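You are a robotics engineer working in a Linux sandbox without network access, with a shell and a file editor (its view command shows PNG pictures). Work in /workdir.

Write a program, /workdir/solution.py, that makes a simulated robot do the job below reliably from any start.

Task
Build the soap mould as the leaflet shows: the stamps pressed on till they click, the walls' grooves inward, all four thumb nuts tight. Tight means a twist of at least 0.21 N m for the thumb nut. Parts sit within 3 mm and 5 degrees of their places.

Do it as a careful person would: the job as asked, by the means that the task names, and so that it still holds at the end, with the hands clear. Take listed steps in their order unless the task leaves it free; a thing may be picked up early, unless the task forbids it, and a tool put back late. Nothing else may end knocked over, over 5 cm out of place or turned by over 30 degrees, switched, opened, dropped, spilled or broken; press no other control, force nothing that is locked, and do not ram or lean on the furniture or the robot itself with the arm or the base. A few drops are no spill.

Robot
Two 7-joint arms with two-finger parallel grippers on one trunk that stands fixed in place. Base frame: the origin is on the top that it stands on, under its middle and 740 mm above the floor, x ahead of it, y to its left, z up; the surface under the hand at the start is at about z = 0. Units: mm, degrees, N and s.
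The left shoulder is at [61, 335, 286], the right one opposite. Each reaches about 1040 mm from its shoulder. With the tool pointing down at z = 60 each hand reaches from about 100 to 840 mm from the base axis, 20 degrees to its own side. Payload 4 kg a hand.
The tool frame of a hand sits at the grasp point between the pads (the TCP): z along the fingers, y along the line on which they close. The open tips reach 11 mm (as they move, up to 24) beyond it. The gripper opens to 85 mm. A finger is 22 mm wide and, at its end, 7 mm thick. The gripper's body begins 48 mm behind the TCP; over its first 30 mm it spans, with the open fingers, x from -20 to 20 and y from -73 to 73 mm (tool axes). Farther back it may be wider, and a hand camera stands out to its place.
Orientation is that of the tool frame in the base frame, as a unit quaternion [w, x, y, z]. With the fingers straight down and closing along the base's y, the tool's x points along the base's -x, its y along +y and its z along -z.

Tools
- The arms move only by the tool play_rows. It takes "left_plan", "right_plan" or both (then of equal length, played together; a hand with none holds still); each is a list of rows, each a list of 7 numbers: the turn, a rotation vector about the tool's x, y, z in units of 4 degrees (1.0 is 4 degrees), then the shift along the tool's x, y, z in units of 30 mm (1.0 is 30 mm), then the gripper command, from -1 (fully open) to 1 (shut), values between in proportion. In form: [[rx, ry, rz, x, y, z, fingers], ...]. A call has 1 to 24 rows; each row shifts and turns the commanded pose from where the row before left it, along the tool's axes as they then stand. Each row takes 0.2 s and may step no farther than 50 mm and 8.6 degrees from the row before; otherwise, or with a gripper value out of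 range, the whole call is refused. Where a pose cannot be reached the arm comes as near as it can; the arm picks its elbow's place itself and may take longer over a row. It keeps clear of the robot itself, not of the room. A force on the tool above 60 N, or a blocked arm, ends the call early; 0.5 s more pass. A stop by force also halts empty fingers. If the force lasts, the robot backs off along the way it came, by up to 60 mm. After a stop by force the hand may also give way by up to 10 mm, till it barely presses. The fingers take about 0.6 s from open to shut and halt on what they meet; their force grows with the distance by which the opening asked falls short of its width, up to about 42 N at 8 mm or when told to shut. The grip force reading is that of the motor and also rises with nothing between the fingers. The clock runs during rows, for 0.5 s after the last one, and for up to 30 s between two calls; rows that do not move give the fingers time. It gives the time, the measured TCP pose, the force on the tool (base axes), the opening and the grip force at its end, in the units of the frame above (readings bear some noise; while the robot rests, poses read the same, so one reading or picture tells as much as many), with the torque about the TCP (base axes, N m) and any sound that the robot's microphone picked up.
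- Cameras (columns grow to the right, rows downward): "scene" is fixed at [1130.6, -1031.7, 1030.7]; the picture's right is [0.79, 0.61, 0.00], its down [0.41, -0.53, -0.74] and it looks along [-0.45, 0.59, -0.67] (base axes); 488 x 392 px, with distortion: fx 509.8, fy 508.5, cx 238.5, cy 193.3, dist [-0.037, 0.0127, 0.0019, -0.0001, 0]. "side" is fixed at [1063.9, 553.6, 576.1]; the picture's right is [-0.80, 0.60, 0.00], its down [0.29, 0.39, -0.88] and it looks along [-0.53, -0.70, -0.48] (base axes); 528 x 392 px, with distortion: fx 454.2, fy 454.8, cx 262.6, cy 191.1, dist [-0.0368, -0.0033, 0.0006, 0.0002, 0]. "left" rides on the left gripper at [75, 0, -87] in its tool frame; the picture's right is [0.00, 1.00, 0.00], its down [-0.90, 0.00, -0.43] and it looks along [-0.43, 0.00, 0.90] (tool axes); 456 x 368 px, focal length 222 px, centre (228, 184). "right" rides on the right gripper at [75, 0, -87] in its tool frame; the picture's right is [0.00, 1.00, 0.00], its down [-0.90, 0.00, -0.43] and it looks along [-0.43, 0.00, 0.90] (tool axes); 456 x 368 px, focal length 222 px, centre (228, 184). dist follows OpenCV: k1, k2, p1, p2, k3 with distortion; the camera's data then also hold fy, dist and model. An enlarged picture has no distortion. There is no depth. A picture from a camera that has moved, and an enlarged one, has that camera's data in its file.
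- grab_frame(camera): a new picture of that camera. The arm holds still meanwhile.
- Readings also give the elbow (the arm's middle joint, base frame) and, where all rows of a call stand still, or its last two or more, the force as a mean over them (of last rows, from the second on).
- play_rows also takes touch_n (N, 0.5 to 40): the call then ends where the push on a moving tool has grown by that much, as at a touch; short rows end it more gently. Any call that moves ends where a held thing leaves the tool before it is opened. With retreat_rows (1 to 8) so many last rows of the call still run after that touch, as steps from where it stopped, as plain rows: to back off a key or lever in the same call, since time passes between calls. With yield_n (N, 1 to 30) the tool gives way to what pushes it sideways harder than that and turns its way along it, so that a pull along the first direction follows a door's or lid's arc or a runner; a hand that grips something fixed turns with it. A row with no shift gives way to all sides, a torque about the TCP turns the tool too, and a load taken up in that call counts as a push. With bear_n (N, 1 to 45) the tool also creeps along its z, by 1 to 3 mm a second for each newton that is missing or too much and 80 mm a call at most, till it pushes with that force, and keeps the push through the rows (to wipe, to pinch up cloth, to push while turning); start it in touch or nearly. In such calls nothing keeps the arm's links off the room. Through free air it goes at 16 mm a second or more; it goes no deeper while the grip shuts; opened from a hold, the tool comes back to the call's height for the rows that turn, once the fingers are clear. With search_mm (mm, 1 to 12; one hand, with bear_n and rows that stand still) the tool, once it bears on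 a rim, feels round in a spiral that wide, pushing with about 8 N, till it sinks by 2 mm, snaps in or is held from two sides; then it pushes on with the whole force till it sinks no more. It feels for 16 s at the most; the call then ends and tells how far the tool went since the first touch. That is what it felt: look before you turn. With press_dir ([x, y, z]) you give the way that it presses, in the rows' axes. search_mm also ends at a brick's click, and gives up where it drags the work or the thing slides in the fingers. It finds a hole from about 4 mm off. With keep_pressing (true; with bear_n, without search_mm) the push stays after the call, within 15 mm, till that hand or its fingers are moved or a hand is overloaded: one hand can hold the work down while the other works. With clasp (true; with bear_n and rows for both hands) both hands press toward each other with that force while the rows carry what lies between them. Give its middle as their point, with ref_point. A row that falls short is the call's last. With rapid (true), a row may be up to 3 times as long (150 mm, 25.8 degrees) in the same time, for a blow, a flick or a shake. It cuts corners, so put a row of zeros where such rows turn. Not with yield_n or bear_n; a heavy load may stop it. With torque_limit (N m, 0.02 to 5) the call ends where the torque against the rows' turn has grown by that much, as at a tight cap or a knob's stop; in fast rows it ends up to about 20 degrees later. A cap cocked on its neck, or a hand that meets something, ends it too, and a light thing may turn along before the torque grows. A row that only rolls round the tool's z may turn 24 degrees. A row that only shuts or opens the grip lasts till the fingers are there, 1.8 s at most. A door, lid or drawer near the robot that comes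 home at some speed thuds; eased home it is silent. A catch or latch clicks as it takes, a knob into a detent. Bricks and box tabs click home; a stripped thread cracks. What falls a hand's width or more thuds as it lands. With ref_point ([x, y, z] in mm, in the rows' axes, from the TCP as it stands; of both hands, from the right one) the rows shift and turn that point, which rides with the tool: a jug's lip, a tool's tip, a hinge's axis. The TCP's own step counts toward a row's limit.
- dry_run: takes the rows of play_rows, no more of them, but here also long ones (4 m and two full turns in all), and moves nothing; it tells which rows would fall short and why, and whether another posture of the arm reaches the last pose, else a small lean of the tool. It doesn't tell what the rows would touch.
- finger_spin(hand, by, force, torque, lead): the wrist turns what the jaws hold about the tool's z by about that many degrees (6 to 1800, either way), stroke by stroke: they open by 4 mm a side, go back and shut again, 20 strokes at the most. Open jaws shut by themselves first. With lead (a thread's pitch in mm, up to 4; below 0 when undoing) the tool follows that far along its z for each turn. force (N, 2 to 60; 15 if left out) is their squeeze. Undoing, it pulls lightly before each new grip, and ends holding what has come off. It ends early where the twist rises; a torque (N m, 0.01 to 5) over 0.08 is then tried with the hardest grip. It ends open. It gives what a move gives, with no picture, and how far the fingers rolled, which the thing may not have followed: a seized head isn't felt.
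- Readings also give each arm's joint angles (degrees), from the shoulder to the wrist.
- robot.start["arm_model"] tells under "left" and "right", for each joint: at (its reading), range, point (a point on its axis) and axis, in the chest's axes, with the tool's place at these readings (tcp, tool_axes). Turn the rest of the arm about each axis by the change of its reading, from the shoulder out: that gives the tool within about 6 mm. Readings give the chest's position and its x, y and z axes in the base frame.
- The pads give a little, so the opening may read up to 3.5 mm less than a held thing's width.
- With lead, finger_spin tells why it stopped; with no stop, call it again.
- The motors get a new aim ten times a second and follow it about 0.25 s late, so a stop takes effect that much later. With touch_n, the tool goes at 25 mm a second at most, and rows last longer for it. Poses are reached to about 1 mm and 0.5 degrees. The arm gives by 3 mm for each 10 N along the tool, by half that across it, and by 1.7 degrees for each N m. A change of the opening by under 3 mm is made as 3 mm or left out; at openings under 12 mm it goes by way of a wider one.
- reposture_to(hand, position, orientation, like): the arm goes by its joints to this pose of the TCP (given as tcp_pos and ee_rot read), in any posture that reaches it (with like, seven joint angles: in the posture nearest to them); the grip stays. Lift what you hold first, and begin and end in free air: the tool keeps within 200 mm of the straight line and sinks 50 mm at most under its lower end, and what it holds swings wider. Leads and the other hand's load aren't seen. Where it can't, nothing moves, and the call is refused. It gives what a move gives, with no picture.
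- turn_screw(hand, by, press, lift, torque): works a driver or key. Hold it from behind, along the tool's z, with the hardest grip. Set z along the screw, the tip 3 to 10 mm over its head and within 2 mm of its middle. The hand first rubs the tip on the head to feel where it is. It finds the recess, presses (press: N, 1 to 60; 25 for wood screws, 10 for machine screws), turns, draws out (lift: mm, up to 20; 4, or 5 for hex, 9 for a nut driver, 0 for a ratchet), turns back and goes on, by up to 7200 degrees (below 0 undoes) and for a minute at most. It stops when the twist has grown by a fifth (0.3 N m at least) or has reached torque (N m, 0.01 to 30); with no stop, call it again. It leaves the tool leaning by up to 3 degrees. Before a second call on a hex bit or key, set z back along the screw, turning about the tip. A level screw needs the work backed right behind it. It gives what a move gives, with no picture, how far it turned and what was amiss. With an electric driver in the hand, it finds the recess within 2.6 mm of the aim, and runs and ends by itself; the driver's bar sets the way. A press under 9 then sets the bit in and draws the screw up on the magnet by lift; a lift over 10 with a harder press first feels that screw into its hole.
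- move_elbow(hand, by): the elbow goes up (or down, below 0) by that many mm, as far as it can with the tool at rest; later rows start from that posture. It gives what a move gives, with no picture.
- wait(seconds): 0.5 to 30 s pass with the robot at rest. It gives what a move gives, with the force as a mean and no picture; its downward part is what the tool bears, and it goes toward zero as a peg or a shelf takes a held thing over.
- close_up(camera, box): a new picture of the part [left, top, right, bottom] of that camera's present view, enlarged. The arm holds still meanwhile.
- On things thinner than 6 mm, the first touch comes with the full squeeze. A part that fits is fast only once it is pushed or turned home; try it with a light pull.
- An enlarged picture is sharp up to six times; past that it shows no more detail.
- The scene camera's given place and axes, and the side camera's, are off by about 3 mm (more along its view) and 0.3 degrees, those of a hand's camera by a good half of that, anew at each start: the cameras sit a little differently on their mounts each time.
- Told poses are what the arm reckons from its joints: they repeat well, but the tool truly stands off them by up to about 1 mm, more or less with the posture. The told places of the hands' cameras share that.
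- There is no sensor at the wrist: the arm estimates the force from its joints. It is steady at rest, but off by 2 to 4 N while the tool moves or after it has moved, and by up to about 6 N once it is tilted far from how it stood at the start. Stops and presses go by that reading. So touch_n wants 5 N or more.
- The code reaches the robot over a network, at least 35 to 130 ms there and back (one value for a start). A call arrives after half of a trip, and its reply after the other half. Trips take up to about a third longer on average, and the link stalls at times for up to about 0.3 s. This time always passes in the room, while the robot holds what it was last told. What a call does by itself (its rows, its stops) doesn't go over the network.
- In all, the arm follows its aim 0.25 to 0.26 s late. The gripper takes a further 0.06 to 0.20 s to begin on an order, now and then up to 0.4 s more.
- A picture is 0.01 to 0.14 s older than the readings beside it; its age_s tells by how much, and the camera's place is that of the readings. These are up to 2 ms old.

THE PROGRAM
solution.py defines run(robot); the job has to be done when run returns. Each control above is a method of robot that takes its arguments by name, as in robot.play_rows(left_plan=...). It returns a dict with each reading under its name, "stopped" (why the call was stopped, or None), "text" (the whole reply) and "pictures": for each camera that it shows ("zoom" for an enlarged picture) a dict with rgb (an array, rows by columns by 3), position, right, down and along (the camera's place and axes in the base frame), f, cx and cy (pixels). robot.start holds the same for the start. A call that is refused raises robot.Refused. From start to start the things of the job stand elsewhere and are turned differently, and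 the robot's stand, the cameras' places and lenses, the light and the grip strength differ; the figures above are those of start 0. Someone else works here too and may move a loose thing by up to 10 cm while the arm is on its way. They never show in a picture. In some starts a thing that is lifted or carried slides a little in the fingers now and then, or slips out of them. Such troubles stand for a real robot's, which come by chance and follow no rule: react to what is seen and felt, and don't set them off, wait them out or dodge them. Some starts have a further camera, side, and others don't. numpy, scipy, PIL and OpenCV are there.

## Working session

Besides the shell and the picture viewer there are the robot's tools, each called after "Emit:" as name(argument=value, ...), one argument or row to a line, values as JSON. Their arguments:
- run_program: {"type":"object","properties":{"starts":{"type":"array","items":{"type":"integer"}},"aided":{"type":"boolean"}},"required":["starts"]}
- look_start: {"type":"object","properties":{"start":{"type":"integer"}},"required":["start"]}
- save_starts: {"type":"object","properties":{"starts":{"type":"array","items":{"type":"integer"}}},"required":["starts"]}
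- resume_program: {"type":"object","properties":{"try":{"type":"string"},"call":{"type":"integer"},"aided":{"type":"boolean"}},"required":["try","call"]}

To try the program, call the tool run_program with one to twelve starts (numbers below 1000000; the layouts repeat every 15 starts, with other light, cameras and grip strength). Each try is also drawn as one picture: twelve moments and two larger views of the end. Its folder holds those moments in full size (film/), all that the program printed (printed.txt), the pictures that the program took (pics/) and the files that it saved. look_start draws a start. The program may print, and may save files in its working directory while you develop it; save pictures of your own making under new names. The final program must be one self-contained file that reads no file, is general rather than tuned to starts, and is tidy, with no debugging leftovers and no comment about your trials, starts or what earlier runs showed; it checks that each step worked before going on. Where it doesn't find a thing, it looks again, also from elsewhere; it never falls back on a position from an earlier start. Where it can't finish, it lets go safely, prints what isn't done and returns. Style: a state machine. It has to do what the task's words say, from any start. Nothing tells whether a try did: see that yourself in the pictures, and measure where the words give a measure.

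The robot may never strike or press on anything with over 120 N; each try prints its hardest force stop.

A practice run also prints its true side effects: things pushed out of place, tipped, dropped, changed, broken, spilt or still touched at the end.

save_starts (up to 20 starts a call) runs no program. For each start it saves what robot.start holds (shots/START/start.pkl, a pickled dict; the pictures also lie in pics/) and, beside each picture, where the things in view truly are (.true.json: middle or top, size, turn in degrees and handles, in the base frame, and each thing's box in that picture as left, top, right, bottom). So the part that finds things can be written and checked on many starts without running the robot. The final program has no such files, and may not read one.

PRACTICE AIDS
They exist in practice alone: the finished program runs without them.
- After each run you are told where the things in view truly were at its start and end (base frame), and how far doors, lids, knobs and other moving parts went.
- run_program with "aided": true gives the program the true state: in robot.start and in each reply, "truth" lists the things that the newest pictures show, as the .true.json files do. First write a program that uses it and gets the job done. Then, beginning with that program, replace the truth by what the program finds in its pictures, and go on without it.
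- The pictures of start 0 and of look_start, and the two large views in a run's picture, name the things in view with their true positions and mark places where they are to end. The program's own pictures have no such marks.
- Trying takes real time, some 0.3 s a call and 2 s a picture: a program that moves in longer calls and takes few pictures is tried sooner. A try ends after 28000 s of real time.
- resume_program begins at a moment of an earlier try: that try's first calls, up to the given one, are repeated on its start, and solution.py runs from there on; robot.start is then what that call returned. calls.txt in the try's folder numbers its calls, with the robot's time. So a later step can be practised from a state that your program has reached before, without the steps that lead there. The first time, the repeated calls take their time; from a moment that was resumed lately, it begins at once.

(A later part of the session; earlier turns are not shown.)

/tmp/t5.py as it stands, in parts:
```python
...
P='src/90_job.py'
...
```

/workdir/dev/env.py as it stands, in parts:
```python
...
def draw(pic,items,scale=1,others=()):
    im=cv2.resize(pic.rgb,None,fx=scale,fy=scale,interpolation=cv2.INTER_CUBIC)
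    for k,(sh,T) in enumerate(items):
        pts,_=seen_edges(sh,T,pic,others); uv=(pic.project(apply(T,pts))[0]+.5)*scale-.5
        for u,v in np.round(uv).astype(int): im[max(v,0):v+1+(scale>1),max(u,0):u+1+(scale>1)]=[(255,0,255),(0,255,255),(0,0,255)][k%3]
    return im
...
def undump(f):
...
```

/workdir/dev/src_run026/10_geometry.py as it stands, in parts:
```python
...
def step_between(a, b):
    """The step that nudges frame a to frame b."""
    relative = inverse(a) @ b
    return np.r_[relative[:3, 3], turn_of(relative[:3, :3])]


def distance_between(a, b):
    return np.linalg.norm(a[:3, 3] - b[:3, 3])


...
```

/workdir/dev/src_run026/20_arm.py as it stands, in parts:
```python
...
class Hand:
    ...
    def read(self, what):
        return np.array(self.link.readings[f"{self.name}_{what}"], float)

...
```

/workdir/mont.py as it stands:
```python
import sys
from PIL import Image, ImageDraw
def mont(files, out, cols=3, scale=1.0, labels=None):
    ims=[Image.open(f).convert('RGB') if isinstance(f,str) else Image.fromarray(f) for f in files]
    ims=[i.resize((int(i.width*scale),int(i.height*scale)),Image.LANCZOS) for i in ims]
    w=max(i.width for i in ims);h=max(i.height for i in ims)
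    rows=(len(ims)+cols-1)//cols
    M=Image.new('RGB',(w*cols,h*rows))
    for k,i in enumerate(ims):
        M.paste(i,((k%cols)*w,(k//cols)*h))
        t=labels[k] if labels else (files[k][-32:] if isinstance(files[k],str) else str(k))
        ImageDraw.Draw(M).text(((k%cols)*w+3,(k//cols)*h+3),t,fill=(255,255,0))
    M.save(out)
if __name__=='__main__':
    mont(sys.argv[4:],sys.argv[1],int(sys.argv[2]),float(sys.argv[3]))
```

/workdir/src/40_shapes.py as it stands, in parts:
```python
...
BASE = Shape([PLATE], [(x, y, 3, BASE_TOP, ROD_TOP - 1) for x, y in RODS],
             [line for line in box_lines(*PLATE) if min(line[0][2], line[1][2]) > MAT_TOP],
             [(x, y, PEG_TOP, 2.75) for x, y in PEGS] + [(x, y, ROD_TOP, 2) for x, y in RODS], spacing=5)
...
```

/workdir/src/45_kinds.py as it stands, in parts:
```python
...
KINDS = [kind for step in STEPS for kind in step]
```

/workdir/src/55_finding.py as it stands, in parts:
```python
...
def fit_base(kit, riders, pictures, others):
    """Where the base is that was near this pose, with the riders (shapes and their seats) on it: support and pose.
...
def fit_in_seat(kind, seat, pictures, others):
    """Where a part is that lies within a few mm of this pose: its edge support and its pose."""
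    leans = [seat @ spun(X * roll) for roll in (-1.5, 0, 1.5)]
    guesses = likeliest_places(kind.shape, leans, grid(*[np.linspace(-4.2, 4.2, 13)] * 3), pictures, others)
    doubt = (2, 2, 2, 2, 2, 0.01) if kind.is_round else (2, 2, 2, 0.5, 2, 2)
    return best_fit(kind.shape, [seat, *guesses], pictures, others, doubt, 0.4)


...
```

```bash
cd /workdir && cat src/50_fitting.py src/52_scene.py && grep -n "class Assembly" -A28 src/40_shapes.py && grep -n "def fit_base" -A22 src/*.py && grep -n "def plan_push" -B3 -A40 src/80_planning.py
```

```text
# ---------------------------------------------------------------- fitting shapes to pictures

def seen_edges(shape, place, picture, others):
    """Edge points of a placed shape that the picture shows, in the shape's frame."""
    points, tangents = shape.edges(apply(inverse(place), picture.eye))
    seen = ~picture.misses(apply(place, points), others)
    return points[seen], tangents[seen]


def edge_geometry(points, tangents, place, picture):
    """Pixels, edge normals, pixels per mm, and how a step of the shape or the camera moves each edge."""
    relative = inverse(picture.camera) @ place
    local = apply(relative, points)
    ray = local / local[:, 2:]
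    plane = np.cross(ray, tangents @ relative[:3, :3].T)
    plane /= np.maximum(np.linalg.norm(plane[:, :2], axis=1, keepdims=True), 1e-9)
    scale = picture.focal / local[:, 2]
    pull = plane * scale[:, None]
    push = pull @ relative[:3, :3]
    jacobian = np.concatenate([push, np.radians(np.cross(points, push)), -pull, -np.radians(np.cross(local, pull))], 1)
    return picture.centre + picture.focal * ray[:, :2], plane[:, :2], scale, jacobian


def edge_ways(points, tangents, place, picture):
    """Which way, and how far, a short piece of the edge at each point runs in the picture."""
    return np.subtract(*picture.project(apply(place, [points + 0.1 * tangents, points]))[0])


def nearest_edges(picture, pixels, normals, reach):
    """For each pixel the offset along its normal to the likeliest edge within reach, and its merit."""
    steps = np.arange(-math.ceil(reach.max()) - 1, math.ceil(reach.max()) + 2)
    sideways = quarter_turned(normals)
    spots = pixels[:, None] + steps[:, None] * normals[:, None]
    across, along = np.mean([picture.edge_strength(spots + s * sideways[:, None], normals[:, None])
                             for s in (-1.0, 1.0)], 0)
    before, middle, after = across[:, :-2], across[:, 1:-1], across[:, 2:]
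    strength = np.maximum(middle - along[:, 1:-1] - 0.004, 0)
    merit = strength / (strength + CLEAR_EDGE) * (middle >= before) * (middle > after)
    best = (merit * np.exp(-1.5 * (steps[1:-1] / reach[:, None]) ** 2)).argmax(1)
    pick = np.arange(len(best)), best
    between = 0.5 * (before - after)[pick] / np.minimum((before - 2 * middle + after)[pick], -1e-9)
    return steps[1:-1][best] + np.clip(between, -0.5, 0.5), merit[pick]


def match_edges(picture, points, tangents, place, span):
    """One row for each edge point: its jacobian (12), its offset, its weight and the reach searched."""
    pixels, normals, scale, jacobian = edge_geometry(points, tangents, place, picture)
    limit = np.clip(span * scale, 1.5, 40)
    offsets, merit = nearest_edges(picture, pixels, normals, limit)
    return np.column_stack([jacobian, offsets, merit / (1 + (0.3 * scale) ** 2), limit])


def robust_step(jacobian, rows, doubt, drift):
    """The step that best closes the offsets of matched edges, with little heed to stray matches."""
    offsets, merit, limit = rows[:, -3:].T
    prior, step = 1 / np.asarray(doubt, float) ** 2, np.zeros(len(doubt))
    for width in (0.8, 0.5, 0.35):
        weight = merit / (1 + ((offsets - jacobian @ step) / (width * limit)) ** 2) ** 2
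        step = np.linalg.solve(jacobian.T * weight @ jacobian + np.diag(prior),
                               jacobian.T @ (weight * offsets) - prior * drift)
    return step


def fit_edges(shape, start, pictures, others=(), reach=3.0, doubt=(5, 5, 5, 5, 5, 5), rounds=7):
    """Moves a shape till its edges lie on those in the pictures.

    doubt tells how far the start may be off, along and about the shape's axes.
    """
    place = start
    for count, span in enumerate(np.geomspace(reach, min(reach, 0.5), rounds)):
        if count in (0, rounds // 2):
            views = [(picture, *seen_edges(shape, place, picture, others)) for picture in pictures]
            views = [view for view in views if len(view[1])]
        if not views:
            break
        rows = np.concatenate([match_edges(*view, place, span) for view in views])
        place = nudged(place, robust_step(rows[:, :6], rows, doubt, step_between(start, place)))
    return place


def edge_marks(shape, place, picture, others=(), slack=0.4):
    """How well (0 to 1) the picture bears out each edge point of a placed shape, and the edges' ways."""
    points, tangents = seen_edges(shape, place, picture, others)
    if not len(points):
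        return np.zeros(0), np.zeros((0, 2))
    pixels, normals, scale, _ = edge_geometry(points, tangents, place, picture)
    limit = np.maximum(slack * scale, 1.0)
    offsets, merit = nearest_edges(picture, pixels, normals, limit)
    marks = np.minimum(1.8 * merit, 1) * np.exp(-0.5 * (offsets / limit) ** 2)
    return marks, edge_ways(points, tangents, place, picture)


def edge_support(shape, place, pictures, others=(), slack=0.4):
    """The share (0 to 1) of a placed shape's edges that the pictures bear out, and their number."""
    marks = np.concatenate([[], *(edge_marks(shape, place, picture, others, slack)[0] for picture in pictures)])
    return marks.sum() / (len(marks) + 5), len(marks)


def calibrate(lens, kit, base_pictures, finger_pictures):
    """Finds how a hand camera truly sits, from its own finger pads and the base. Gives the base's pose."""
    lens.mount = mean_pose([inverse(picture.reading) @ picture.told for picture in base_pictures + finger_pictures])
    pads, pad_slack, base = pad_shape(finger_pictures[0].opening), np.eye(4), kit
    doubt = (2, 2, 2, 0.2, 0.2, 0.2) + (0.1, 0.1, 0.1, 0.1, 0.1, 0.1) + (5, 5, 1, 0.1, 0.1, 2)
    lens.fix = find_pads(lens, pads, finger_pictures)
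    for span in (10, 8, 6, 4, 3, 2, 1.4, 1, 0.7, 0.5, 0.5):
        views = [(p, *pads.edges(lens.mount[:3, 3]), p.tool @ pad_slack, min(span, 0.7)) for p in finger_pictures]
        views += [(p, *seen_edges(BASE, base, p, ()), base, span) for p in base_pictures]
        rows = [match_edges(*view) if len(view[1]) else np.zeros((0, 15)) for view in views]
        on_pad = np.concatenate([np.full((len(r), 1), i < len(finger_pictures)) for i, r in enumerate(rows)])
        rows = np.concatenate(rows)
        jacobian = np.column_stack([rows[:, 6:12], rows[:, :6] * on_pad, rows[:, :6] * ~on_pad])
        rows[:, 13] *= np.where(on_pad[:, 0], 1.0, 0.1)
        drift = np.r_[step_between(np.eye(4), lens.fix), step_between(np.eye(4), pad_slack), step_between(kit, base)]
        step = robust_step(jacobian, rows, doubt, drift)
        lens.fix, pad_slack, base = nudged(lens.fix, step[:6]), nudged(pad_slack, step[6:12]), nudged(base, step[12:])
    return base


def find_pads(lens, pads, pictures):
    """The shift of the camera under which the pads' edges fall best on those in the pictures."""
    lens.fix = np.eye(4)
    shifts = grid(*(np.arange(-6, 6.1, step) for step in (0.4, 0.4, 1.0)))
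    score = -0.05 * (shifts ** 2).sum(1)
    for picture in pictures:
        _, normals, _, _ = edge_geometry(pads.points, pads.tangents, picture.tool, picture)
        points = apply(picture.tool, pads.points) - (shifts @ picture.camera[:3, :3].T)[:, None]
        across, _ = picture.edge_strength(picture.project(points)[0], normals)
        score += (across / (across + CLEAR_EDGE)).sum(1)
    return pose(shifts[score.argmax()])

# ---------------------------------------------------------------- the scene

TABLE = Shape([((-900, -900, -60), (900, 900, 0))])
LEAFLET_ZONE = Shape([((-150, -320, -20), (6, 320, 320))])
LEAFLET_FOOT = pose((-165, 0, 0), turn(Y * -27.4))


def gap(points, obstacles, least=30.0):
    """The least distance between the points and any of the placed shapes, if it is under least."""
    points = points.reshape(-1, 3)
    low, high = points.min(0), points.max(0)
    for shape, place in obstacles:
        bounds = corners(shape, place)
        if (bounds.min(0) - high > least).any() or (low - bounds.max(0) > least).any():
            continue
        local = apply(inverse(place), points[points[:, 2] < bounds[:, 2].max() + least])
        near = local[(np.maximum(shape.low - local, local - shape.high) < least).all(1)]
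        if len(near):
            least = min(least, shape.distance(near).min())
    return least


def shape_gap(shape, place, obstacles):
    """How far a placed shape is from the obstacles, below 0 if it reaches into one."""
    return gap(apply(place, shape.skin(8.0 if len(shape.boxes) else 3.0)), obstacles)


@dataclasses.dataclass(eq=False)
class Part:
    """A part of the kit.

    place is in the base frame. seat is set once the part is in the mould, and home once it is found fast there.
    """

    kind: Kind
    place: np.ndarray
    seat: np.ndarray = None
    home: bool = False
    inspected: bool = False


class Scene:
    """What is known of the table.

    mat and kit are the frames of the mat and of the mould's base. felt lists what fingers ran into,
    and empty the points where a close look did not find the part that was expected.
    """

    def __init__(self, arms):
        self.posts = Shape(drums=[(0, 0, 52, 0, 120), (0, 0, 32, 0, 900),
                                  *((*arm.shoulder[:2], 60, 0, 330) for arm in arms)])
        self.mat = self.kit = None
        self.parts, self.felt, self.empty = [], [], []

    def move_kit(self, kit):
        """Takes a new pose for the base, and moves what is on it along."""
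        for part in self.parts:
            if part.seat is not None:
                part.place = kit @ inverse(self.kit) @ part.place
        self.kit = kit

    def seated(self, kind=None):
        return [part for part in self.parts if part.seat is not None and kind in (None, part.kind)]

    def loose(self):
        return [part for part in self.parts if part.seat is None]

    def free_seats(self, kind):
        return [seat for seat in kind.seats if not any(part.seat is seat for part in self.seated(kind))]

    def fitted(self, kind, seat):
        """A seat in the base frame, moved along with the seated parts that take this one's ends and middle."""
        spots = apply(seat, np.outer((-1, 0, 1), X * kind.shape.high[0]))
        moves, weights = np.zeros((3, 3)), np.array([1.0, 0.0, 1.0])
        for (index, spot), part in itertools.product(enumerate(spots), self.seated()):
            local = apply(inverse(part.seat), spot)
            if (np.abs(local) < part.kind.shape.high).all():
                moves[index] = (apply(inverse(self.kit) @ part.place, local) - spot) * (1, 1, 0)
                weights[index] = 1 + index % 2
        rotation = turn(swing(spots[2] - spots[0], (spots + moves)[2] - (spots + moves)[0]))
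        return self.kit @ pose(seat[:3, 3] + weights @ moves / weights.sum(), rotation @ seat[:3, :3])

    def beyond_mat(self, points):
        """How far the points reach beyond the mat's rim; below 0 if all are over the mat."""
        spots = apply(inverse(self.mat), points)[..., :2]
        return np.maximum(MAT_LOW[:2] - spots, spots - MAT_HIGH[:2]).max()

    def things(self, *left_out):
        """The shapes of what is on the table with their poses, but for the parts left out."""
        if self.kit is None:
            return [(TABLE, np.eye(4))]
        parts = [(part.kind.shape, part.place) for part in self.parts if part not in left_out]
        return [(TABLE, self.mat), (MAT, self.mat), (RACKS, self.mat), (BASE, self.kit), *parts]

    def obstacles(self, *left_out):
        """The things, and whatever else a hand has to keep out of."""
        zones = [] if self.mat is None else [(LEAFLET_ZONE, self.mat @ LEAFLET_FOOT)]
        return [*self.things(*left_out), *zones, *self.felt, (self.posts, np.eye(4))]
93:class Assembly:
94-    """Placed shapes that move as one."""
95-
96-    def __init__(self, members):
97-        self.members = [(shape, place, inverse(place)) for shape, place in members]
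98-
99-    def edges(self, eye):
100-        """The edge points and tangents of the members that the eye sees past the other members."""
101-        found = []
102-        for shape, place, back in self.members:
103-            points, tangents = shape.edges(apply(back, eye))
104-            points, seen = apply(place, points), np.ones(len(points), bool)
105-            for other, _, into in self.members:
106-                if into is not back:
107-                    seen[seen] = ~other.hides(apply(into, points[seen]), apply(into, eye), -0.5)
108-            found.append(np.stack([points, tangents @ place[:3, :3].T])[:, seen])
109-        return np.concatenate(found, 1)
110-
111-
112-def box_corners(low, high):
113-    return list(itertools.product(*zip(low, high)))
114-
115-
116-def corners(shape, place):
117-    """The corners of the box round a placed shape."""
118-    return apply(place, box_corners(shape.low, shape.high))
119-
120-
121-def box_lines(low, high):
src/55_finding.py:434:def fit_base(kit, riders, pictures, others):
src/55_finding.py-435-    """Where the base is that was near this pose, with the riders (shapes and their seats) on it: support and pose.
src/55_finding.py-436-
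src/55_finding.py-437-    Walls hide most of its edges and resemble the rest, so it is fitted with the riders first, and then alone.
src/55_finding.py-438-    """
src/55_finding.py-439-    mould, doubt = Assembly([(BASE, np.eye(4)), *riders]), np.array([2, 2, 0.2, 0.02, 0.02, 0.5])
src/55_finding.py-440-    support, place = best_fit(mould, [kit], pictures, others, doubt, 0.8)
src/55_finding.py-441-    if support < 0.6:
src/55_finding.py-442-        turns = [kit @ spun(Z * yaw) for yaw in np.arange(-4, 4.1, 0.8)]
src/55_finding.py-443-        guesses = likeliest_places(mould, turns, grid(*[np.arange(-15, 16, 1.5)] * 2, 0), pictures, others)
src/55_finding.py-444-        support, place = best_fit(mould, [place, *guesses[:2]], pictures, others, doubt, 0.8)
src/55_finding.py-445-    others = [*others, *((shape, place @ seat) for shape, seat in riders)]
src/55_finding.py-446-    return support, fit_edges(BASE, place, pictures, others, 0.8, 0.25 * doubt)
src/55_finding.py-447-
src/55_finding.py-448-
src/55_finding.py-449-def fit_in_seat(kind, seat, pictures, others):
src/55_finding.py-450-    """Where a part is that lies within a few mm of this pose: its edge support and its pose."""
src/55_finding.py-451-    leans = [seat @ spun(X * roll) for roll in (-1.5, 0, 1.5)]
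src/55_finding.py-452-    guesses = likeliest_places(kind.shape, leans, grid(*[np.linspace(-4.2, 4.2, 13)] * 3), pictures, others)
src/55_finding.py-453-    doubt = (2, 2, 2, 2, 2, 0.01) if kind.is_round else (2, 2, 2, 0.5, 2, 2)
src/55_finding.py-454-    return best_fit(kind.shape, [seat, *guesses], pictures, others, doubt, 0.4)
src/55_finding.py-455-
src/55_finding.py-456-
142-    return worker, part.place @ twin, grasp, openings[best]
143-
144-
145:def plan_push(worker, part, jitter):
146-    """From where to where shut fingers can slide a part over free ground; None if there is no such way."""
147-    shape, middle, scene = part.kind.shape, part.place[:3, 3], worker.scene
148-    obstacles, skin, options = scene.obstacles(part), apply(part.place, shape.skin(4.0)) - middle, []
149-    for yaw, length, rise in itertools.product(range(0, 360, 15 if part.kind.is_round else 90), (90, 45, 20), (-5, 0)):
150-        way = turn(Z * (heading(part.place[:3, 0]) + yaw)) @ X
151-        behind = middle + way * ((skin @ way).min() - PUSH_STANDOFF) + Z * (rise + tip_reach(0))
152-        options += [(pose(behind, tool_rotation(heading(way) + roll)), way, length) for roll in range(0, 360, 90)]
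153-    starts, lengths = np.array([option[0] for option in options]), np.array([option[2] for option in options])
154-    costs = worker.arm.strain(starts) + starts[:, 2, 3] - 0.3 * lengths + jitter(len(options))
155-    sunk, outside = min(shape_gap(shape, part.place, obstacles), 0), max(scene.beyond_mat(middle), 0)
156-
157-    def surcharge(index):
158-        start, way, length = options[index]
159-        tools = [shifted(start, way * step) for step in np.linspace(0, length + 8, 12)]
160-        free = (gripper_gap([backed(start, 20), backed(start, APPROACH), *tools], 0, obstacles) > LEAST_ROOM
161-                and worker.arm_gap(tools, obstacles) > 5 and scene.beyond_mat(middle + way * length) <= outside
162-                and all(shape_gap(shape, shifted(part.place, way * step), obstacles) > sunk - 1.5
163-                        for step in np.linspace(0, length, 12)))
164-        return 0 if free else math.inf
165-
166-    _, best = cheapest(costs, surcharge)
167-    if best is None:
168-        return None
169-    start, way, length = options[best]
170-    return start, shifted(start, way * (length + 8))
171-
172-
173-def plan_meeting(giver, grasp, jitter):
174-    """Where to hold a part so that the other hand can take it in the grasp; None if there is no such pose."""
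175-    receiver, part = giver.other, giver.hold.part
176-    places = np.tile(np.eye(4), (len(MEETING_PLACES), len(MEETING_TURNS), 1, 1))
177-    places[..., :3, :3], places[..., :3, 3] = MEETING_TURNS, apply(giver.scene.kit, MEETING_PLACES)[:, None]
178-    places = places.reshape(-1, 4, 4)
179-    costs = 0.05 * places[:, 2, 3] + jitter(len(places))
180-    for worker, tool in ((giver, giver.hold.grasp.tool), (receiver, grasp.tool)):
181-        tools = places @ tool
182-        costs += (worker.arm.strain(tools) + worker.arm.strain(tools @ pose(-Z * 110))
183-                  + 0.004 * lean_of(tools) ** 2 + 15 * (1 + worker.arm.side * tools[:, 1, 2]))
184-    obstacles = giver.scene.obstacles(part)
185-
```

```bash
cd /workdir && cat dev/dbg.py && cat dev/env.py && cat /tmp/b2.py; cat build.sh
```

```text
import pickle, time, os, io, json
np.set_printoptions(precision=2, suppress=True, linewidth=200)
CFG=json.load(open('/workdir/dev/cfg.json'))
import re
_m=re.search(r'start(\d+)',os.getcwd())
if _m: CFG.update(CFG.get('modes',{}).get(_m.group(1),{}))
KIND={k.name:k for st in STEPS for k in st}
class Pk(pickle.Pickler):
    def persistent_id(s,o):
        if isinstance(o,Kind): return ('k',o.name)
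        if isinstance(o,np.ndarray) and o.shape==(4,4):
            for k in KIND.values():
                for i,t in enumerate(k.seats):
                    if t is o: return ('s',k.name,i)
        for c in (Part,Hold,Grasp,Lens):
            if o is c: return ('c',c.__name__)
class Un(pickle.Unpickler):
    def persistent_load(s,p): return KIND[p[1]] if p[0]=='k' else KIND[p[1]].seats[p[2]] if p[0]=='s' else globals()[p[1]]
G=dict(calls=0,n=0,state='',t0=time.time(),job=None,cpu=time.process_time())
LOG=open('log.txt','w',buffering=1)
def log(*a): print(*a,file=LOG)
def show(pic,items,tag,others=()):
    im=pic.rgb.copy()
    for sh,T in items:
        pts,_=seen_edges(sh,T,pic,others); uv=pic.project(apply(T,pts))[0]
        for u,v in np.round(uv).astype(int): im[max(v,0):v+1,max(u,0):u+1]=(255,0,255)
    G['n']+=1; cv2.imwrite(f"d{G['n']:03d}_{tag}.jpg",im[...,::-1],[1,92]); return G['n']
def dump(tag,**k):
    def conv(o):
        if isinstance(o,Picture): return ('pic',{a:b for a,b in o.data.items()},o.lens.mount,o.lens.fix,o.lens.grey,o.reading,o.opening)
        if isinstance(o,Shape): return ('shape',[n for n,v in globals().items() if v is o][:1] or o.boxes)
        if isinstance(o,Kind): return ('kind',o.name)
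        if isinstance(o,(list,tuple)): return [conv(x) for x in o]
        return o
    pickle.dump({a:conv(b) for a,b in k.items()},open(f"p{G['n']:03d}_{tag}.pkl",'wb'))
_call=Link.call
def call(s,control,**k):
    G['calls']+=1; r=_call(s,control,**k)
    odd=[l for l in r['text'].split('\n') if l and not l.startswith(('left_','right_','chest','time_s')) and 'joints allow' not in l]
    if control!='close_up' and (odd or r['stopped']) and (control!='play_rows' or 'touch_n' not in k or any('heard' in l or 'left the' in l for l in odd) or CFG.get('verbose')):
        log('     ',G['calls'],control,'|'.join(odd)[:260].replace('hand out of reach, approached as far as the arm can',''),[s.readings[n+'_joint angles'] for n in('left','right') if n+' hand out of reach' in r['text']] or '')
    if 'truth' in r and r['truth']: G['truth']=r['truth']
    return r
Link.call=call
def kitpose(T):
    P=inverse(G['job'].scene.kit)@T; return f"{P[:3,3].round(1)} tilt {angle_between(P[:3,2],Z):.0f} yaw {heading(P[:3,0]):.1f}"
def hook(owner,name,after):
    f=owner[name] if isinstance(owner,dict) else getattr(owner,name)
    def g(*a,**k):
        r=f(*a,**k); after(r,*a,**k); return r
    g.__name__=name
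    if isinstance(owner,dict): owner[name]=g
    else: setattr(owner,name,g)
def caller(n=3):
    import sys; return sys._getframe(n).f_code.co_name
def on_support(r,shape,place,pictures,others=(),slack=0.4):
    c=caller()
    if c in('aim_at','look_at_mould','confirm','review'):
        n=[show(p,[(shape,place)],c,others) for p in pictures]; log(f'    {c} d{n} support {r[0]:.2f}/{r[1]}',kitpose(place))
        if CFG.get('dump'): dump(c,shape=shape,place=place,pictures=pictures,others=others)
hook(globals(),'edge_support',on_support)
def on_best(r,shape,guesses,pictures,others,doubt,slack):
    c=caller(4)
    if c in('look_at_mould','confirm','search_seats','find_kit_again'):
        if shape is BASE and c=='confirm': c='kit'
        n=[show(p,[(shape,r[1])],c,others) for p in pictures[:2 if c in('search_seats','find_kit_again') else 4]]; log(f'    {c} d{n} support {r[0]:.2f}/0',kitpose(r[1]))
        if CFG.get('dump') and r[0]<0.7 and c!='find_kit_again': dump(c,shape=shape,place=r[1],pictures=pictures,others=others)
hook(globals(),'best_fit',on_best)
def on_base(r,kit,riders,pictures,others):
    c=caller(4); c='kit' if c=='confirm' else c
    n=[show(p,[(BASE,r[1])],c,others) for p in pictures[:2]]; log(f'    {c} d{n} support {r[0]:.2f}/0',kitpose(r[1]))
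    if CFG.get('dump') and (r[0]<0.65 or distance_between(kit,r[1])>1.3) and c!='find_kit_again': dump(c,kit=kit,riders=riders,place=r[1],pictures=pictures,others=others)
hook(globals(),'fit_base',on_base)
def on_round(r,kinds,middle,pictures,others,guesses=()):
    if caller()=='inspect':
        n=[show(p,[(r[1].shape,r[2])],'insp',others) for p in pictures]; log(f'    inspect d{n} {r[1].name} {r[0]:.2f}',kitpose(r[2])); dump('insp',kinds=kinds,middle=middle,pictures=pictures,others=others,result=r,guesses=guesses)
hook(globals(),'fit_round',on_round)
def on_slab(r,kind,guess,pictures,others,*a):
    if caller()=='inspect':
        n=[show(p,[(kind.shape,r[1])],'insp',others) for p in pictures]; log(f'    inspect d{n} {kind.name} {r[0]:.2f}',kitpose(r[1])); dump('insp',kind=kind,guess=guess,pictures=pictures,others=others,result=r)
hook(globals(),'fit_slab',on_slab)
def on_find(r,wanted,pictures,mat,known,empty=None):
    G['f']=G.get('f',0)+1
    log('    found',len(r),'of',sum(v for k,v in wanted.items() if k.is_round==(r[0][0].is_round if r else True)),'; '.join(f"{k.name[:7]} {apply(inverse(mat),T[:3,3]).round()} {angle_between(T[:3,2],Z):.0f}" for k,T in r))
    if G['f']%2: G['n']+=1; dump('survey',pictures=pictures,mat=mat,known=known,wanted=[(k,v) for k,v in wanted.items()])
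for n in('find_slabs','find_rounds'): hook(globals(),n,on_find)
hook(globals(),'find_base',lambda r,ps: (dump('base',pictures=ps,result=r),log('    base',r is not None and r[:3,3].round())))
def gtxt(g): return f"grasp {g.tool[:3,3].round(1)} from {angle_between(g.tool[:3,2],-Z):.0f} w{g.width:.0f} c{g.cost:.0f}"
hook(globals(),'plan_pick',lambda r,*a: log('    pick',r and (r[0].name,gtxt(r[2]),'open',r[3],'lean',round(float(lean_of(r[1]@r[2].tool))))))
hook(globals(),'plan_meeting',lambda r,giver,grasp,j: log('    meet',gtxt(grasp),r is not None and (kitpose(r),lean_of([r@giver.hold.grasp.tool,r@grasp.tool]))))
def on_held(r,kind,expected,p):
    m=step_between(inverse(r[1])@p.tool,inverse(expected)@p.tool)[[0,2,4]]; n=show(p,[(kind.shape,r[1])],'held'); e=edge_shift(kind.shape,expected,r[1],p)
    log(f'      held d{n} {r[0]:.2f} {e:.1f}',m.round(1) if e>1 else '','SLIP' if e>2.6 or r[0]<0.4 else '')
    if CFG.get('dump') and (e>1 or r[0]<0.5): dump('held',kind=kind,expected=expected,picture=p,result=r)
hook(globals(),'fit_held',on_held)
def on_side(r,kind,expected,tool,opening,p):
    n=show(p,[(kind.shape,r[1])],'side'); log(f'    SIDE d{n} {r[0]:.2f}',step_between(inverse(r[1])@tool,inverse(expected)@tool).round(1)); dump('side',kind=kind,expected=expected,tool=tool,opening=opening,picture=p)
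hook(globals(),'fit_from_side',on_side)
hook(Job,'enter',lambda r,s,m,d,sw: log('    enter',r,sw,s.heights_over(m)[[0,-1]],step_between(m,s.worker.held_place),s.worker.read('ft_force')))
hook(Scene,'fitted',lambda r,s,k,seat: k.is_round or log('    fitted',step_between(s.kit@seat,r)[[0,1,5]],[step_between(s.kit@p.seat,p.place)[[0,1,5]].round(1).tolist() for p in s.seated() if p.kind in SLABS[:3]]))
hook(Job,'lower',lambda r,s,goal: log('    lower',r,step_between(goal,s.worker.held_place),s.worker.read('ft_force')))
hook(Job,'calibrate',lambda r,s,w: log('    cal',w.name,step_between(np.eye(4),w.lens.fix),step_between(s.scene.kit,r),w.lens.grey))
hook(Worker,'reposture',lambda r,s,g: log('    REPOSTURE',s.name,s.read('joint angles')))
hook(Worker,'reach_in',lambda r,s,g: r or log('    reach_in failed',step_between(g,s.tool),s.read('ft_force')))
def save(job,state):
    b=io.BytesIO(); Pk(b).dump(dict(state=state,parts=job.scene.parts,mat=job.scene.mat,kit=job.scene.kit,part=job.part,worker=job.worker.name,heard=job.link.heard,n=G['n'],calls=G['calls'],readings={k:v for k,v in job.link.readings.items() if k!='pictures'},
        hands=[(w.lens,w.hold,w.command) for w in job.workers],counts=(job.setbacks,job.surveys,job.reviews),shoulders=[w.arm.shoulder for w in job.workers]))
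    G.setdefault('states',{})[G['calls'],state]=b.getvalue(); pickle.dump(G['states'],open('states.pkl','wb'))
def run(robot):
    state='find_mould'
    if not _m and CFG.get('modes') and 'left_tcp_pos' in robot.start:
        def dist(k):
            d=pickle.load(open(f'/workdir/shots/{int(k)%15}/start.pkl','rb')); return sum(np.linalg.norm(np.subtract(d[a],robot.start[a])) for a in('left_tcp_pos','right_tcp_pos'))
        k=min(CFG['modes'],key=dist)
        if dist(k)<15: CFG.update(CFG['modes'][k])
    log(os.getcwd(),{k:v for k,v in CFG.items() if k!='modes'})
    if CFG.get('resume'):
        S=pickle.load(open(f"/workdir/runs/{CFG['resume'][0]}/states.pkl",'rb')); key=[k for k in S if k[0]==CFG['resume'][1]][-1]
        d=Un(io.BytesIO(S[key])).load(); st=dict(d['readings']); st.update(robot.start)
        st['pictures']={n:dict(right=X,down=Y,along=Z,position=0*X,f=222,cx=228,cy=184,rgb=np.zeros((368,456,3))) for n in('left','right')}
        class R:
            start=st
            def __getattr__(s,n): return getattr(robot,n)
        job=Job(R()); sc=job.scene; sc.parts,sc.mat,sc.kit,job.part,job.link.heard=d['parts'],d['mat'],d['kit'],d['part'],d['heard']
        job.setbacks,job.surveys,job.reviews=d['counts']; G['n'],G['calls'],state=d['n'],d['calls'],d['state']
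        for w,h in zip(job.workers,d['hands']):
            w.lens,w.hold,w.command=h
            if w.name==d['worker']: job.worker=w
    else: job=Job(robot)
    if CFG.get('skip_stamps'):
        STEPS.append(STEPS.pop(0)); _ch=Job.choose
        def choose(s): return s.review if len(s.open_steps())==1 else _ch(s)
        Job.choose=choose
    if CFG.get('only_stamps'):
        _ch=Job.choose
        def choose(s): return s.finish if s.open_steps()[0] is not STAMPS else _ch(s)
        Job.choose=choose
    if CFG.get('only_nuts'):
        STEPS.insert(0,STEPS.pop()); _ch=Job.choose
        def choose(s): return s.finish if s.open_steps()[0] is not STEPS[0] else _ch(s)
        def tighten(s): return s.done
        Job.choose=choose; Job.tighten=tighten
    if CFG.get('no_tighten'):
        def tighten(s): return s.done
        Job.tighten=tighten
    if CFG.get('inspect_all'):
        def choose(s):
            pickle.dump(robot.start.get('truth'),open('truth.pkl','wb'))
            for s.part in sorted(s.scene.parts,key=lambda p:(p.place[1,3])):
                try: s.inspect()
                except Setback as e: log('  SETBACK',e)
        Job.choose=choose
    G['job']=job; state=getattr(job,state); total=0
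    while state:
        save(job,state.__name__)
        if state.__name__ not in('choose','done','fasten'): log(f"[{G['calls']} t{job.link.readings['time_s']:.0f} r{time.time()-G['t0']:.0f} c{time.process_time()-G['cpu']:.0f}] {state.__name__} {job.part.kind.name if job.part else ''} {job.worker.name}")
        if CFG.get('stop_at')==[state.__name__,job.part.kind.name if job.part else '']: break
        try: state=state()
        except Setback as e:
            print('Setback',G['calls'],e); log('  SETBACK',e); job.setbacks+=1; total+=1
            state=job.recover if job.setbacks<=MOST_SETBACKS else job.finish
            if total>CFG.get('max_setbacks',99): break
    print('home',sum(p.home for p in job.scene.parts),'setbacks',total,'real',round(time.time()-G['t0']))
import glob,pickle,sys,json,time
sys.path.insert(0,'/workdir')
from mont import mont
for _f in sorted(glob.glob('/workdir/src/[0-9]*.py')): exec(compile(open(_f).read(),_f,'exec'))
np.set_printoptions(precision=2, suppress=True, linewidth=200)
def load(f): return pickle.load(open(f,'rb'))
def mklens(m):
    l=Lens(dict(right=X,down=Y,along=Z,position=0*X,f=222.5,cx=228,cy=184,rgb=np.zeros((368,456,3))),np.eye(4)); l.mount=m; return l
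def survey(run):
    d=load(f'/workdir/runs/{run}/survey.pkl')
    d['lens']={n:mklens(m) for n,m in d['mount'].items()}
    for p in d['pics']: p['pic']=Picture(p['data'],d['lens'][p['hand']],p['tool'],p['opening'])
    b=[t for t in d['truth'] if 'base' in t['name']][0]
    d['kit']=pose(np.array(b['centre'])*[1,1,0],turn(Z*(b['yaw']-90)))
    return d
def draw(pic,items,scale=1,others=()):
    im=cv2.resize(pic.rgb,None,fx=scale,fy=scale,interpolation=cv2.INTER_CUBIC)
    for k,(sh,T) in enumerate(items):
        pts,_=seen_edges(sh,T,pic,others); uv=(pic.project(apply(T,pts))[0]+.5)*scale-.5
        for u,v in np.round(uv).astype(int): im[max(v,0):v+1+(scale>1),max(u,0):u+1+(scale>1)]=[(255,0,255),(0,255,255),(0,0,255)][k%3]
    return im
def rawpic(f):
    d=load(f); C=camera_pose(d); M=pose([75,0,-87],turn([-20,-20,88.45])); return Picture(d,mklens(M),C@inverse(M),85)
RUNS=[f'008_start{s}' for s in (0,7,8,9,12,13)]
def calibrated(run):
    d=survey(run); Ks=[]
    for n in('right','left'):
        ps=[p for p in d['pics'] if p['hand']==n]
        Ks.append(calibrate(d['lens'][n],d['kit'],[p['pic'] for p in ps if p['tag']!='finger'],[p['pic'] for p in ps if p['tag']=='finger']))
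    d['K']=mean_pose(Ks); d['views']=[p['pic'] for p in d['pics'] if p['tag'] not in('finger','first')]; return d
DEBUG=[]
def match_truth(d,kind,T):
    key=kind.name.replace(' wall',' mould wall').replace(' stamp',' soap stamp')
    c=[(np.linalg.norm(np.array(t['centre'])-T[:3,3]),t) for t in d['truth'] if t['name']==key]
    return min(c,key=lambda e:e[0]) if c else (0,dict(tilt=-1,yaw=0))
KIND={k.name:k for st in STEPS for k in st}
def undump(f):
    lenses={}
    def conv(o):
        if isinstance(o,tuple) and o and isinstance(o[0],str):
            if o[0]=='pic':
                key=o[2].tobytes()
                if key not in lenses:
                    l=lenses[key]=mklens(o[2]); l.fix,l.grey=o[3],o[4]
                return Picture(o[1],lenses[key],o[5],o[6])
            if o[0]=='shape': return globals()[o[1][0]] if isinstance(o[1],list) else Shape(o[1])
            if o[0]=='kind': return KIND[o[1]]
        if isinstance(o,(list,tuple)): return [conv(x) for x in o]
        return o
    return {a:conv(b) for a,b in load(f).items()}
exec(open('/workdir/dev/env.py').read())
E=[]
for f in sorted(glob.glob('/workdir/runs/02[67]_start*/p*_look_at_mould.pkl')+glob.glob('/workdir/runs/02[67]_start*/p*_kit.pkl')):
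    d=undump(f); oth=[tuple(x) for x in d['others']]; K0=d['place']; P=d['pictures']
    R=[(k.shape,st,i) for k in KINDS for st in k.seats for i,(s,p) in enumerate(oth) if s is k.shape and distance_between(p,K0@st)<9]
    t=time.time(); s,K=fit_base(K0,[r[:2] for r in R],P,[o for j,o in enumerate(oth) if j not in [r[2] for r in R]]); t=time.time()-t
    big=[r for r in R if r[0] is BAR] or [r for r in R if r[0] is LONG_WALL]; offs=[]
    for sh,st,i in big:
        k=[k for k in KINDS if k.shape is sh][0]; ss,F=fit_in_seat(k,K@st,P,[o for j,o in enumerate(oth) if j!=i]); offs.append([(F[:3,3]-(Q@st)[:3,3])[:2] for Q in (K0,K)])
    e=np.linalg.norm(np.mean(offs,0),axis=1) if offs else [0,0]; E.append((*e,s,t))
    if e[1]>1.0 or s<0.55: print(f[14:40],round(s,2),np.round(e,1),step_between(K0,K)[[0,1,5]].round(1))
E=np.array(E); print(len(E),E.mean(0),E.max(0))
#!/bin/bash
cd /workdir; cat src/[0-9]*.py "$@" > solution.py; python3 -m py_compile solution.py
```

```bash
cd /workdir && timeout 570 python3 -u /tmp/b2.py 2>&1 | tail -60
```

```text
026_start77/p195_kit.pkl 0.7 [2.2 2. ] [ 0.2 -0.1  0. ]
026_start77/p265_kit.pkl 0.68 [2.2 2.1] [ 0.2  0.  -0.1]
026_start87/p211_kit.pkl 0.66 [2.  1.6] [-1.1 -1.3 -0.5]
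026_start87/p220_look_at_m 0.72 [3.  3.2] [ 0.4  2.  -0.1]
026_start87/p256_kit.pkl 0.73 [1. 1.] [ 0.  -0.1 -0.1]
026_start87/p280_kit.pkl 0.76 [3.  2.8] [ 0.1 -0.1  0. ]
026_start87/p295_kit.pkl 0.75 [1.4 1.2] [ 0.2 -0.  -0. ]
026_start88/p268_kit.pkl 0.75 [2.4 2.1] [ 0.4 -0.2  0.1]
026_start88/p298_kit.pkl 0.78 [4.2 2.5] [ 1.7 -0.6  0.3]
026_start88/p303_kit.pkl 0.78 [2.3 2.1] [0.2 0.1 0.1]
026_start89/p229_kit.pkl 0.76 [2.3 1.4] [-0.  -1.   0.1]
026_start90/p217_kit.pkl 0.77 [1.6 1. ] [-0.3 -0.7 -0.2]
026_start90/p275_kit.pkl 0.77 [1.1 2.2] [-0.  -1.2 -0.1]
026_start92/p337_kit.pkl 0.69 [1.4 1.1] [ 0.1 -0.2  0. ]
026_start93/p211_kit.pkl 0.74 [1.3 1.1] [-0.1  0.2  0. ]
026_start93/p226_kit.pkl 0.72 [1.8 1.6] [ 0.   0.2 -0. ]
026_start94/p234_kit.pkl 0.74 [1.5 1.2] [ 0.3  0.2 -0.1]
026_start94/p249_kit.pkl 0.7 [3.1 2.3] [ 0.9 -0.2  0.3]
026_start94/p263_look_at_m 0.69 [3.3 1.4] [ 3.2 -1.3  0. ]
026_start94/p268_look_at_m 0.69 [3.2 1.1] [ 3.2 -1.3 -0. ]
026_start95/p264_kit.pkl 0.74 [2.4 2.5] [ 0.1 -0.1  0. ]
026_start96/p243_kit.pkl 0.7 [1.6 1.4] [ 0.1  0.2 -0.1]
027_start101/p201_look_at_ 0.71 [1.7 1.5] [ 0.  -0.2 -0. ]
027_start102/p216_look_at_ 0.73 [2.4 1.8] [ 0.4 -0.5  0.3]
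027_start102/p240_look_at_ 0.69 [0.6 1.1] [ 0.1 -0.6  0. ]
027_start106/p194_kit.pkl 0.8 [1.2 1.2] [ 0.   0.1 -0. ]
027_start86/p226_kit.pkl 0.76 [1.4 1.2] [ 0.   0.3 -0. ]
027_start97/p161_look_at_m 0.76 [0.9 1.1] [ 0.2  0.2 -0.2]
027_start97/p206_look_at_m 0.69 [2.4 3. ] [ 0.4  0.5 -0.3]
027_start98/p205_kit.pkl 0.72 [1.1 1.1] [-0.1  0.1  0.1]
027_start98/p246_look_at_m 0.68 [0.7 1. ] [-0.3  0.1  0.1]
027_start99/p222_kit.pkl 0.75 [1.3 1.2] [ 0.3  0.  -0.1]
027_start99/p234_kit.pkl 0.76 [1.7 1.1] [ 0.3 -0.5  0.1]
027_start99/p253_look_at_m 0.71 [1.2 1.2] [-0.1 -0.1  0. ]
112 [1.11 0.85 0.74 0.38] [4.19 3.22 0.87 0.64]
```

```bash
cd /workdir && cat > /tmp/b3.py <<'EOF'
exec(open('/workdir/dev/env.py').read())
ims=[]
for f in sys.argv[1:]:
    d=undump('/workdir/runs/'+f); oth=[tuple(x) for x in d['others']]; K0=d['place']; P=d['pictures']
    R=[(k.shape,st,i) for k in KINDS for st in k.seats for i,(s,p) in enumerate(oth) if s is k.shape and distance_between(p,K0@st)<9]
    rest=[o for j,o in enumerate(oth) if j not in [r[2] for r in R]]
    s,K=fit_base(K0,[r[:2] for r in R],P,rest)
    print(f,s,len(P),P[0].rgb.shape)
    for sh,st,i in R:
        k=[k for k in KINDS if k.shape is sh][0]
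        if k.is_round: continue
        ss,F=fit_in_seat(k,K@st,P,[o for j,o in enumerate(oth) if j!=i]); print('  ',k.name,round(ss,2),step_between(K@st,F),'was',step_between(K@st,oth[i][1]))
    for p in P[:2]:
        ims.append(draw(p,[(BASE,K)],2,rest+[(r[0],K@r[1]) for r in R]))
h=max(i.shape[0] for i in ims)
cv2.imwrite('/workdir/v/a.png',np.hstack([np.pad(i,((0,h-i.shape[0]),(0,0),(0,0))) for i in ims])[...,::-1])
EOF
timeout 200 python3 -u /tmp/b3.py 026_start87/p280_kit.pkl; grep -n "d\[27[0-9]\|d\[28[0-9]" runs/026_start87/log.txt
```

```text
026_start87/p280_kit.pkl 0.758751657910491 2 (368, 456, 3)
   long wall 0.9 [-0.09 -0.33  0.57 -0.16 -0.33 -0.07] was [-0.15 -0.12 -0.27 -0.01  0.01  0.01]
   long wall 0.86 [ 0.64 -0.05  0.26 -0.25  0.04 -0.24] was [-0.12 -0.28 -0.28 -0.   -0.01 -0.08]
   short wall 0.86 [-1.35  0.63  0.24  1.51 -0.12  0.21] was [ 0.33 -0.17 -0.29  0.01  0.    0.11]
   short wall 0.83 [-1.29  0.67  0.94 -1.13  0.48 -0.36] was [-0.97  0.35 -0.26 -0.01 -0.   -0.06]
   long divider 0.86 [ 0.15  0.09  0.25  0.53  0.13 -0.45] was [ 0.51  0.14 -0.28  0.    0.01 -0.3 ]
   cross divider 0.92 [-0.39 -0.8   0.56 -0.27  1.19 -0.23] was [ 1.32 -0.72 -0.36 -0.1  -0.18  0.23]
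   cross divider 0.93 [-0.85  0.57  3.71 -1.08  0.29 -0.24] was [-0.06 -0.78 -0.44 -0.17 -0.18 -0.19]
   clamp bar 0.8 [ 1.34 -0.62 -0.83 -1.54  0.31  0.22] was [ 0.68 -0.69 -1.37 -0.04 -0.13  0.41]
   clamp bar 0.91 [ 2.4  -3.56 -4.68 -1.41  0.03  0.07] was [ 0.21  1.07 -1.33 -1.05 -0.14 -0.16]
416:    aim_at d[273] support 0.83/114 [ 89.1 107.9 105. ] tilt 0 yaw -135.0
421:    kit d[274, 275] support 0.76/0 [-0.3  0.2  0. ] tilt 0 yaw 0.0
422:    confirm d[276, 277] support 0.91/0 [ 89.6 107.9  99.3] tilt 1 yaw 0.0
425:    aim_at d[278] support 0.84/111 [-88.2 107.3  98.5] tilt 1 yaw -90.0
428:    kit d[279, 280] support 0.66/0 [ 0.5 -0.3  0. ] tilt 0 yaw 0.0
429:    confirm d[281, 282] support 0.90/0 [-88.9 107.9  99. ] tilt 0 yaw 0.0
431:    aim_at d[283] support 0.88/114 [ -88.6 -108.    99.1] tilt 0 yaw -120.0
434:    kit d[284, 285] support 0.76/0 [ 0.7 -1.1 -0. ] tilt 0 yaw -0.2
435:    confirm d[286, 287] support 0.93/0 [ -89.  -107.    99.1] tilt 0 yaw -0.0
437:    aim_at d[288] support 0.86/109 [  88.8 -106.5   98.3] tilt 1 yaw -135.0
440:    kit d[289, 290] support 0.53/0 [-1.2 -1.1 -0. ] tilt 0 yaw 0.2
```

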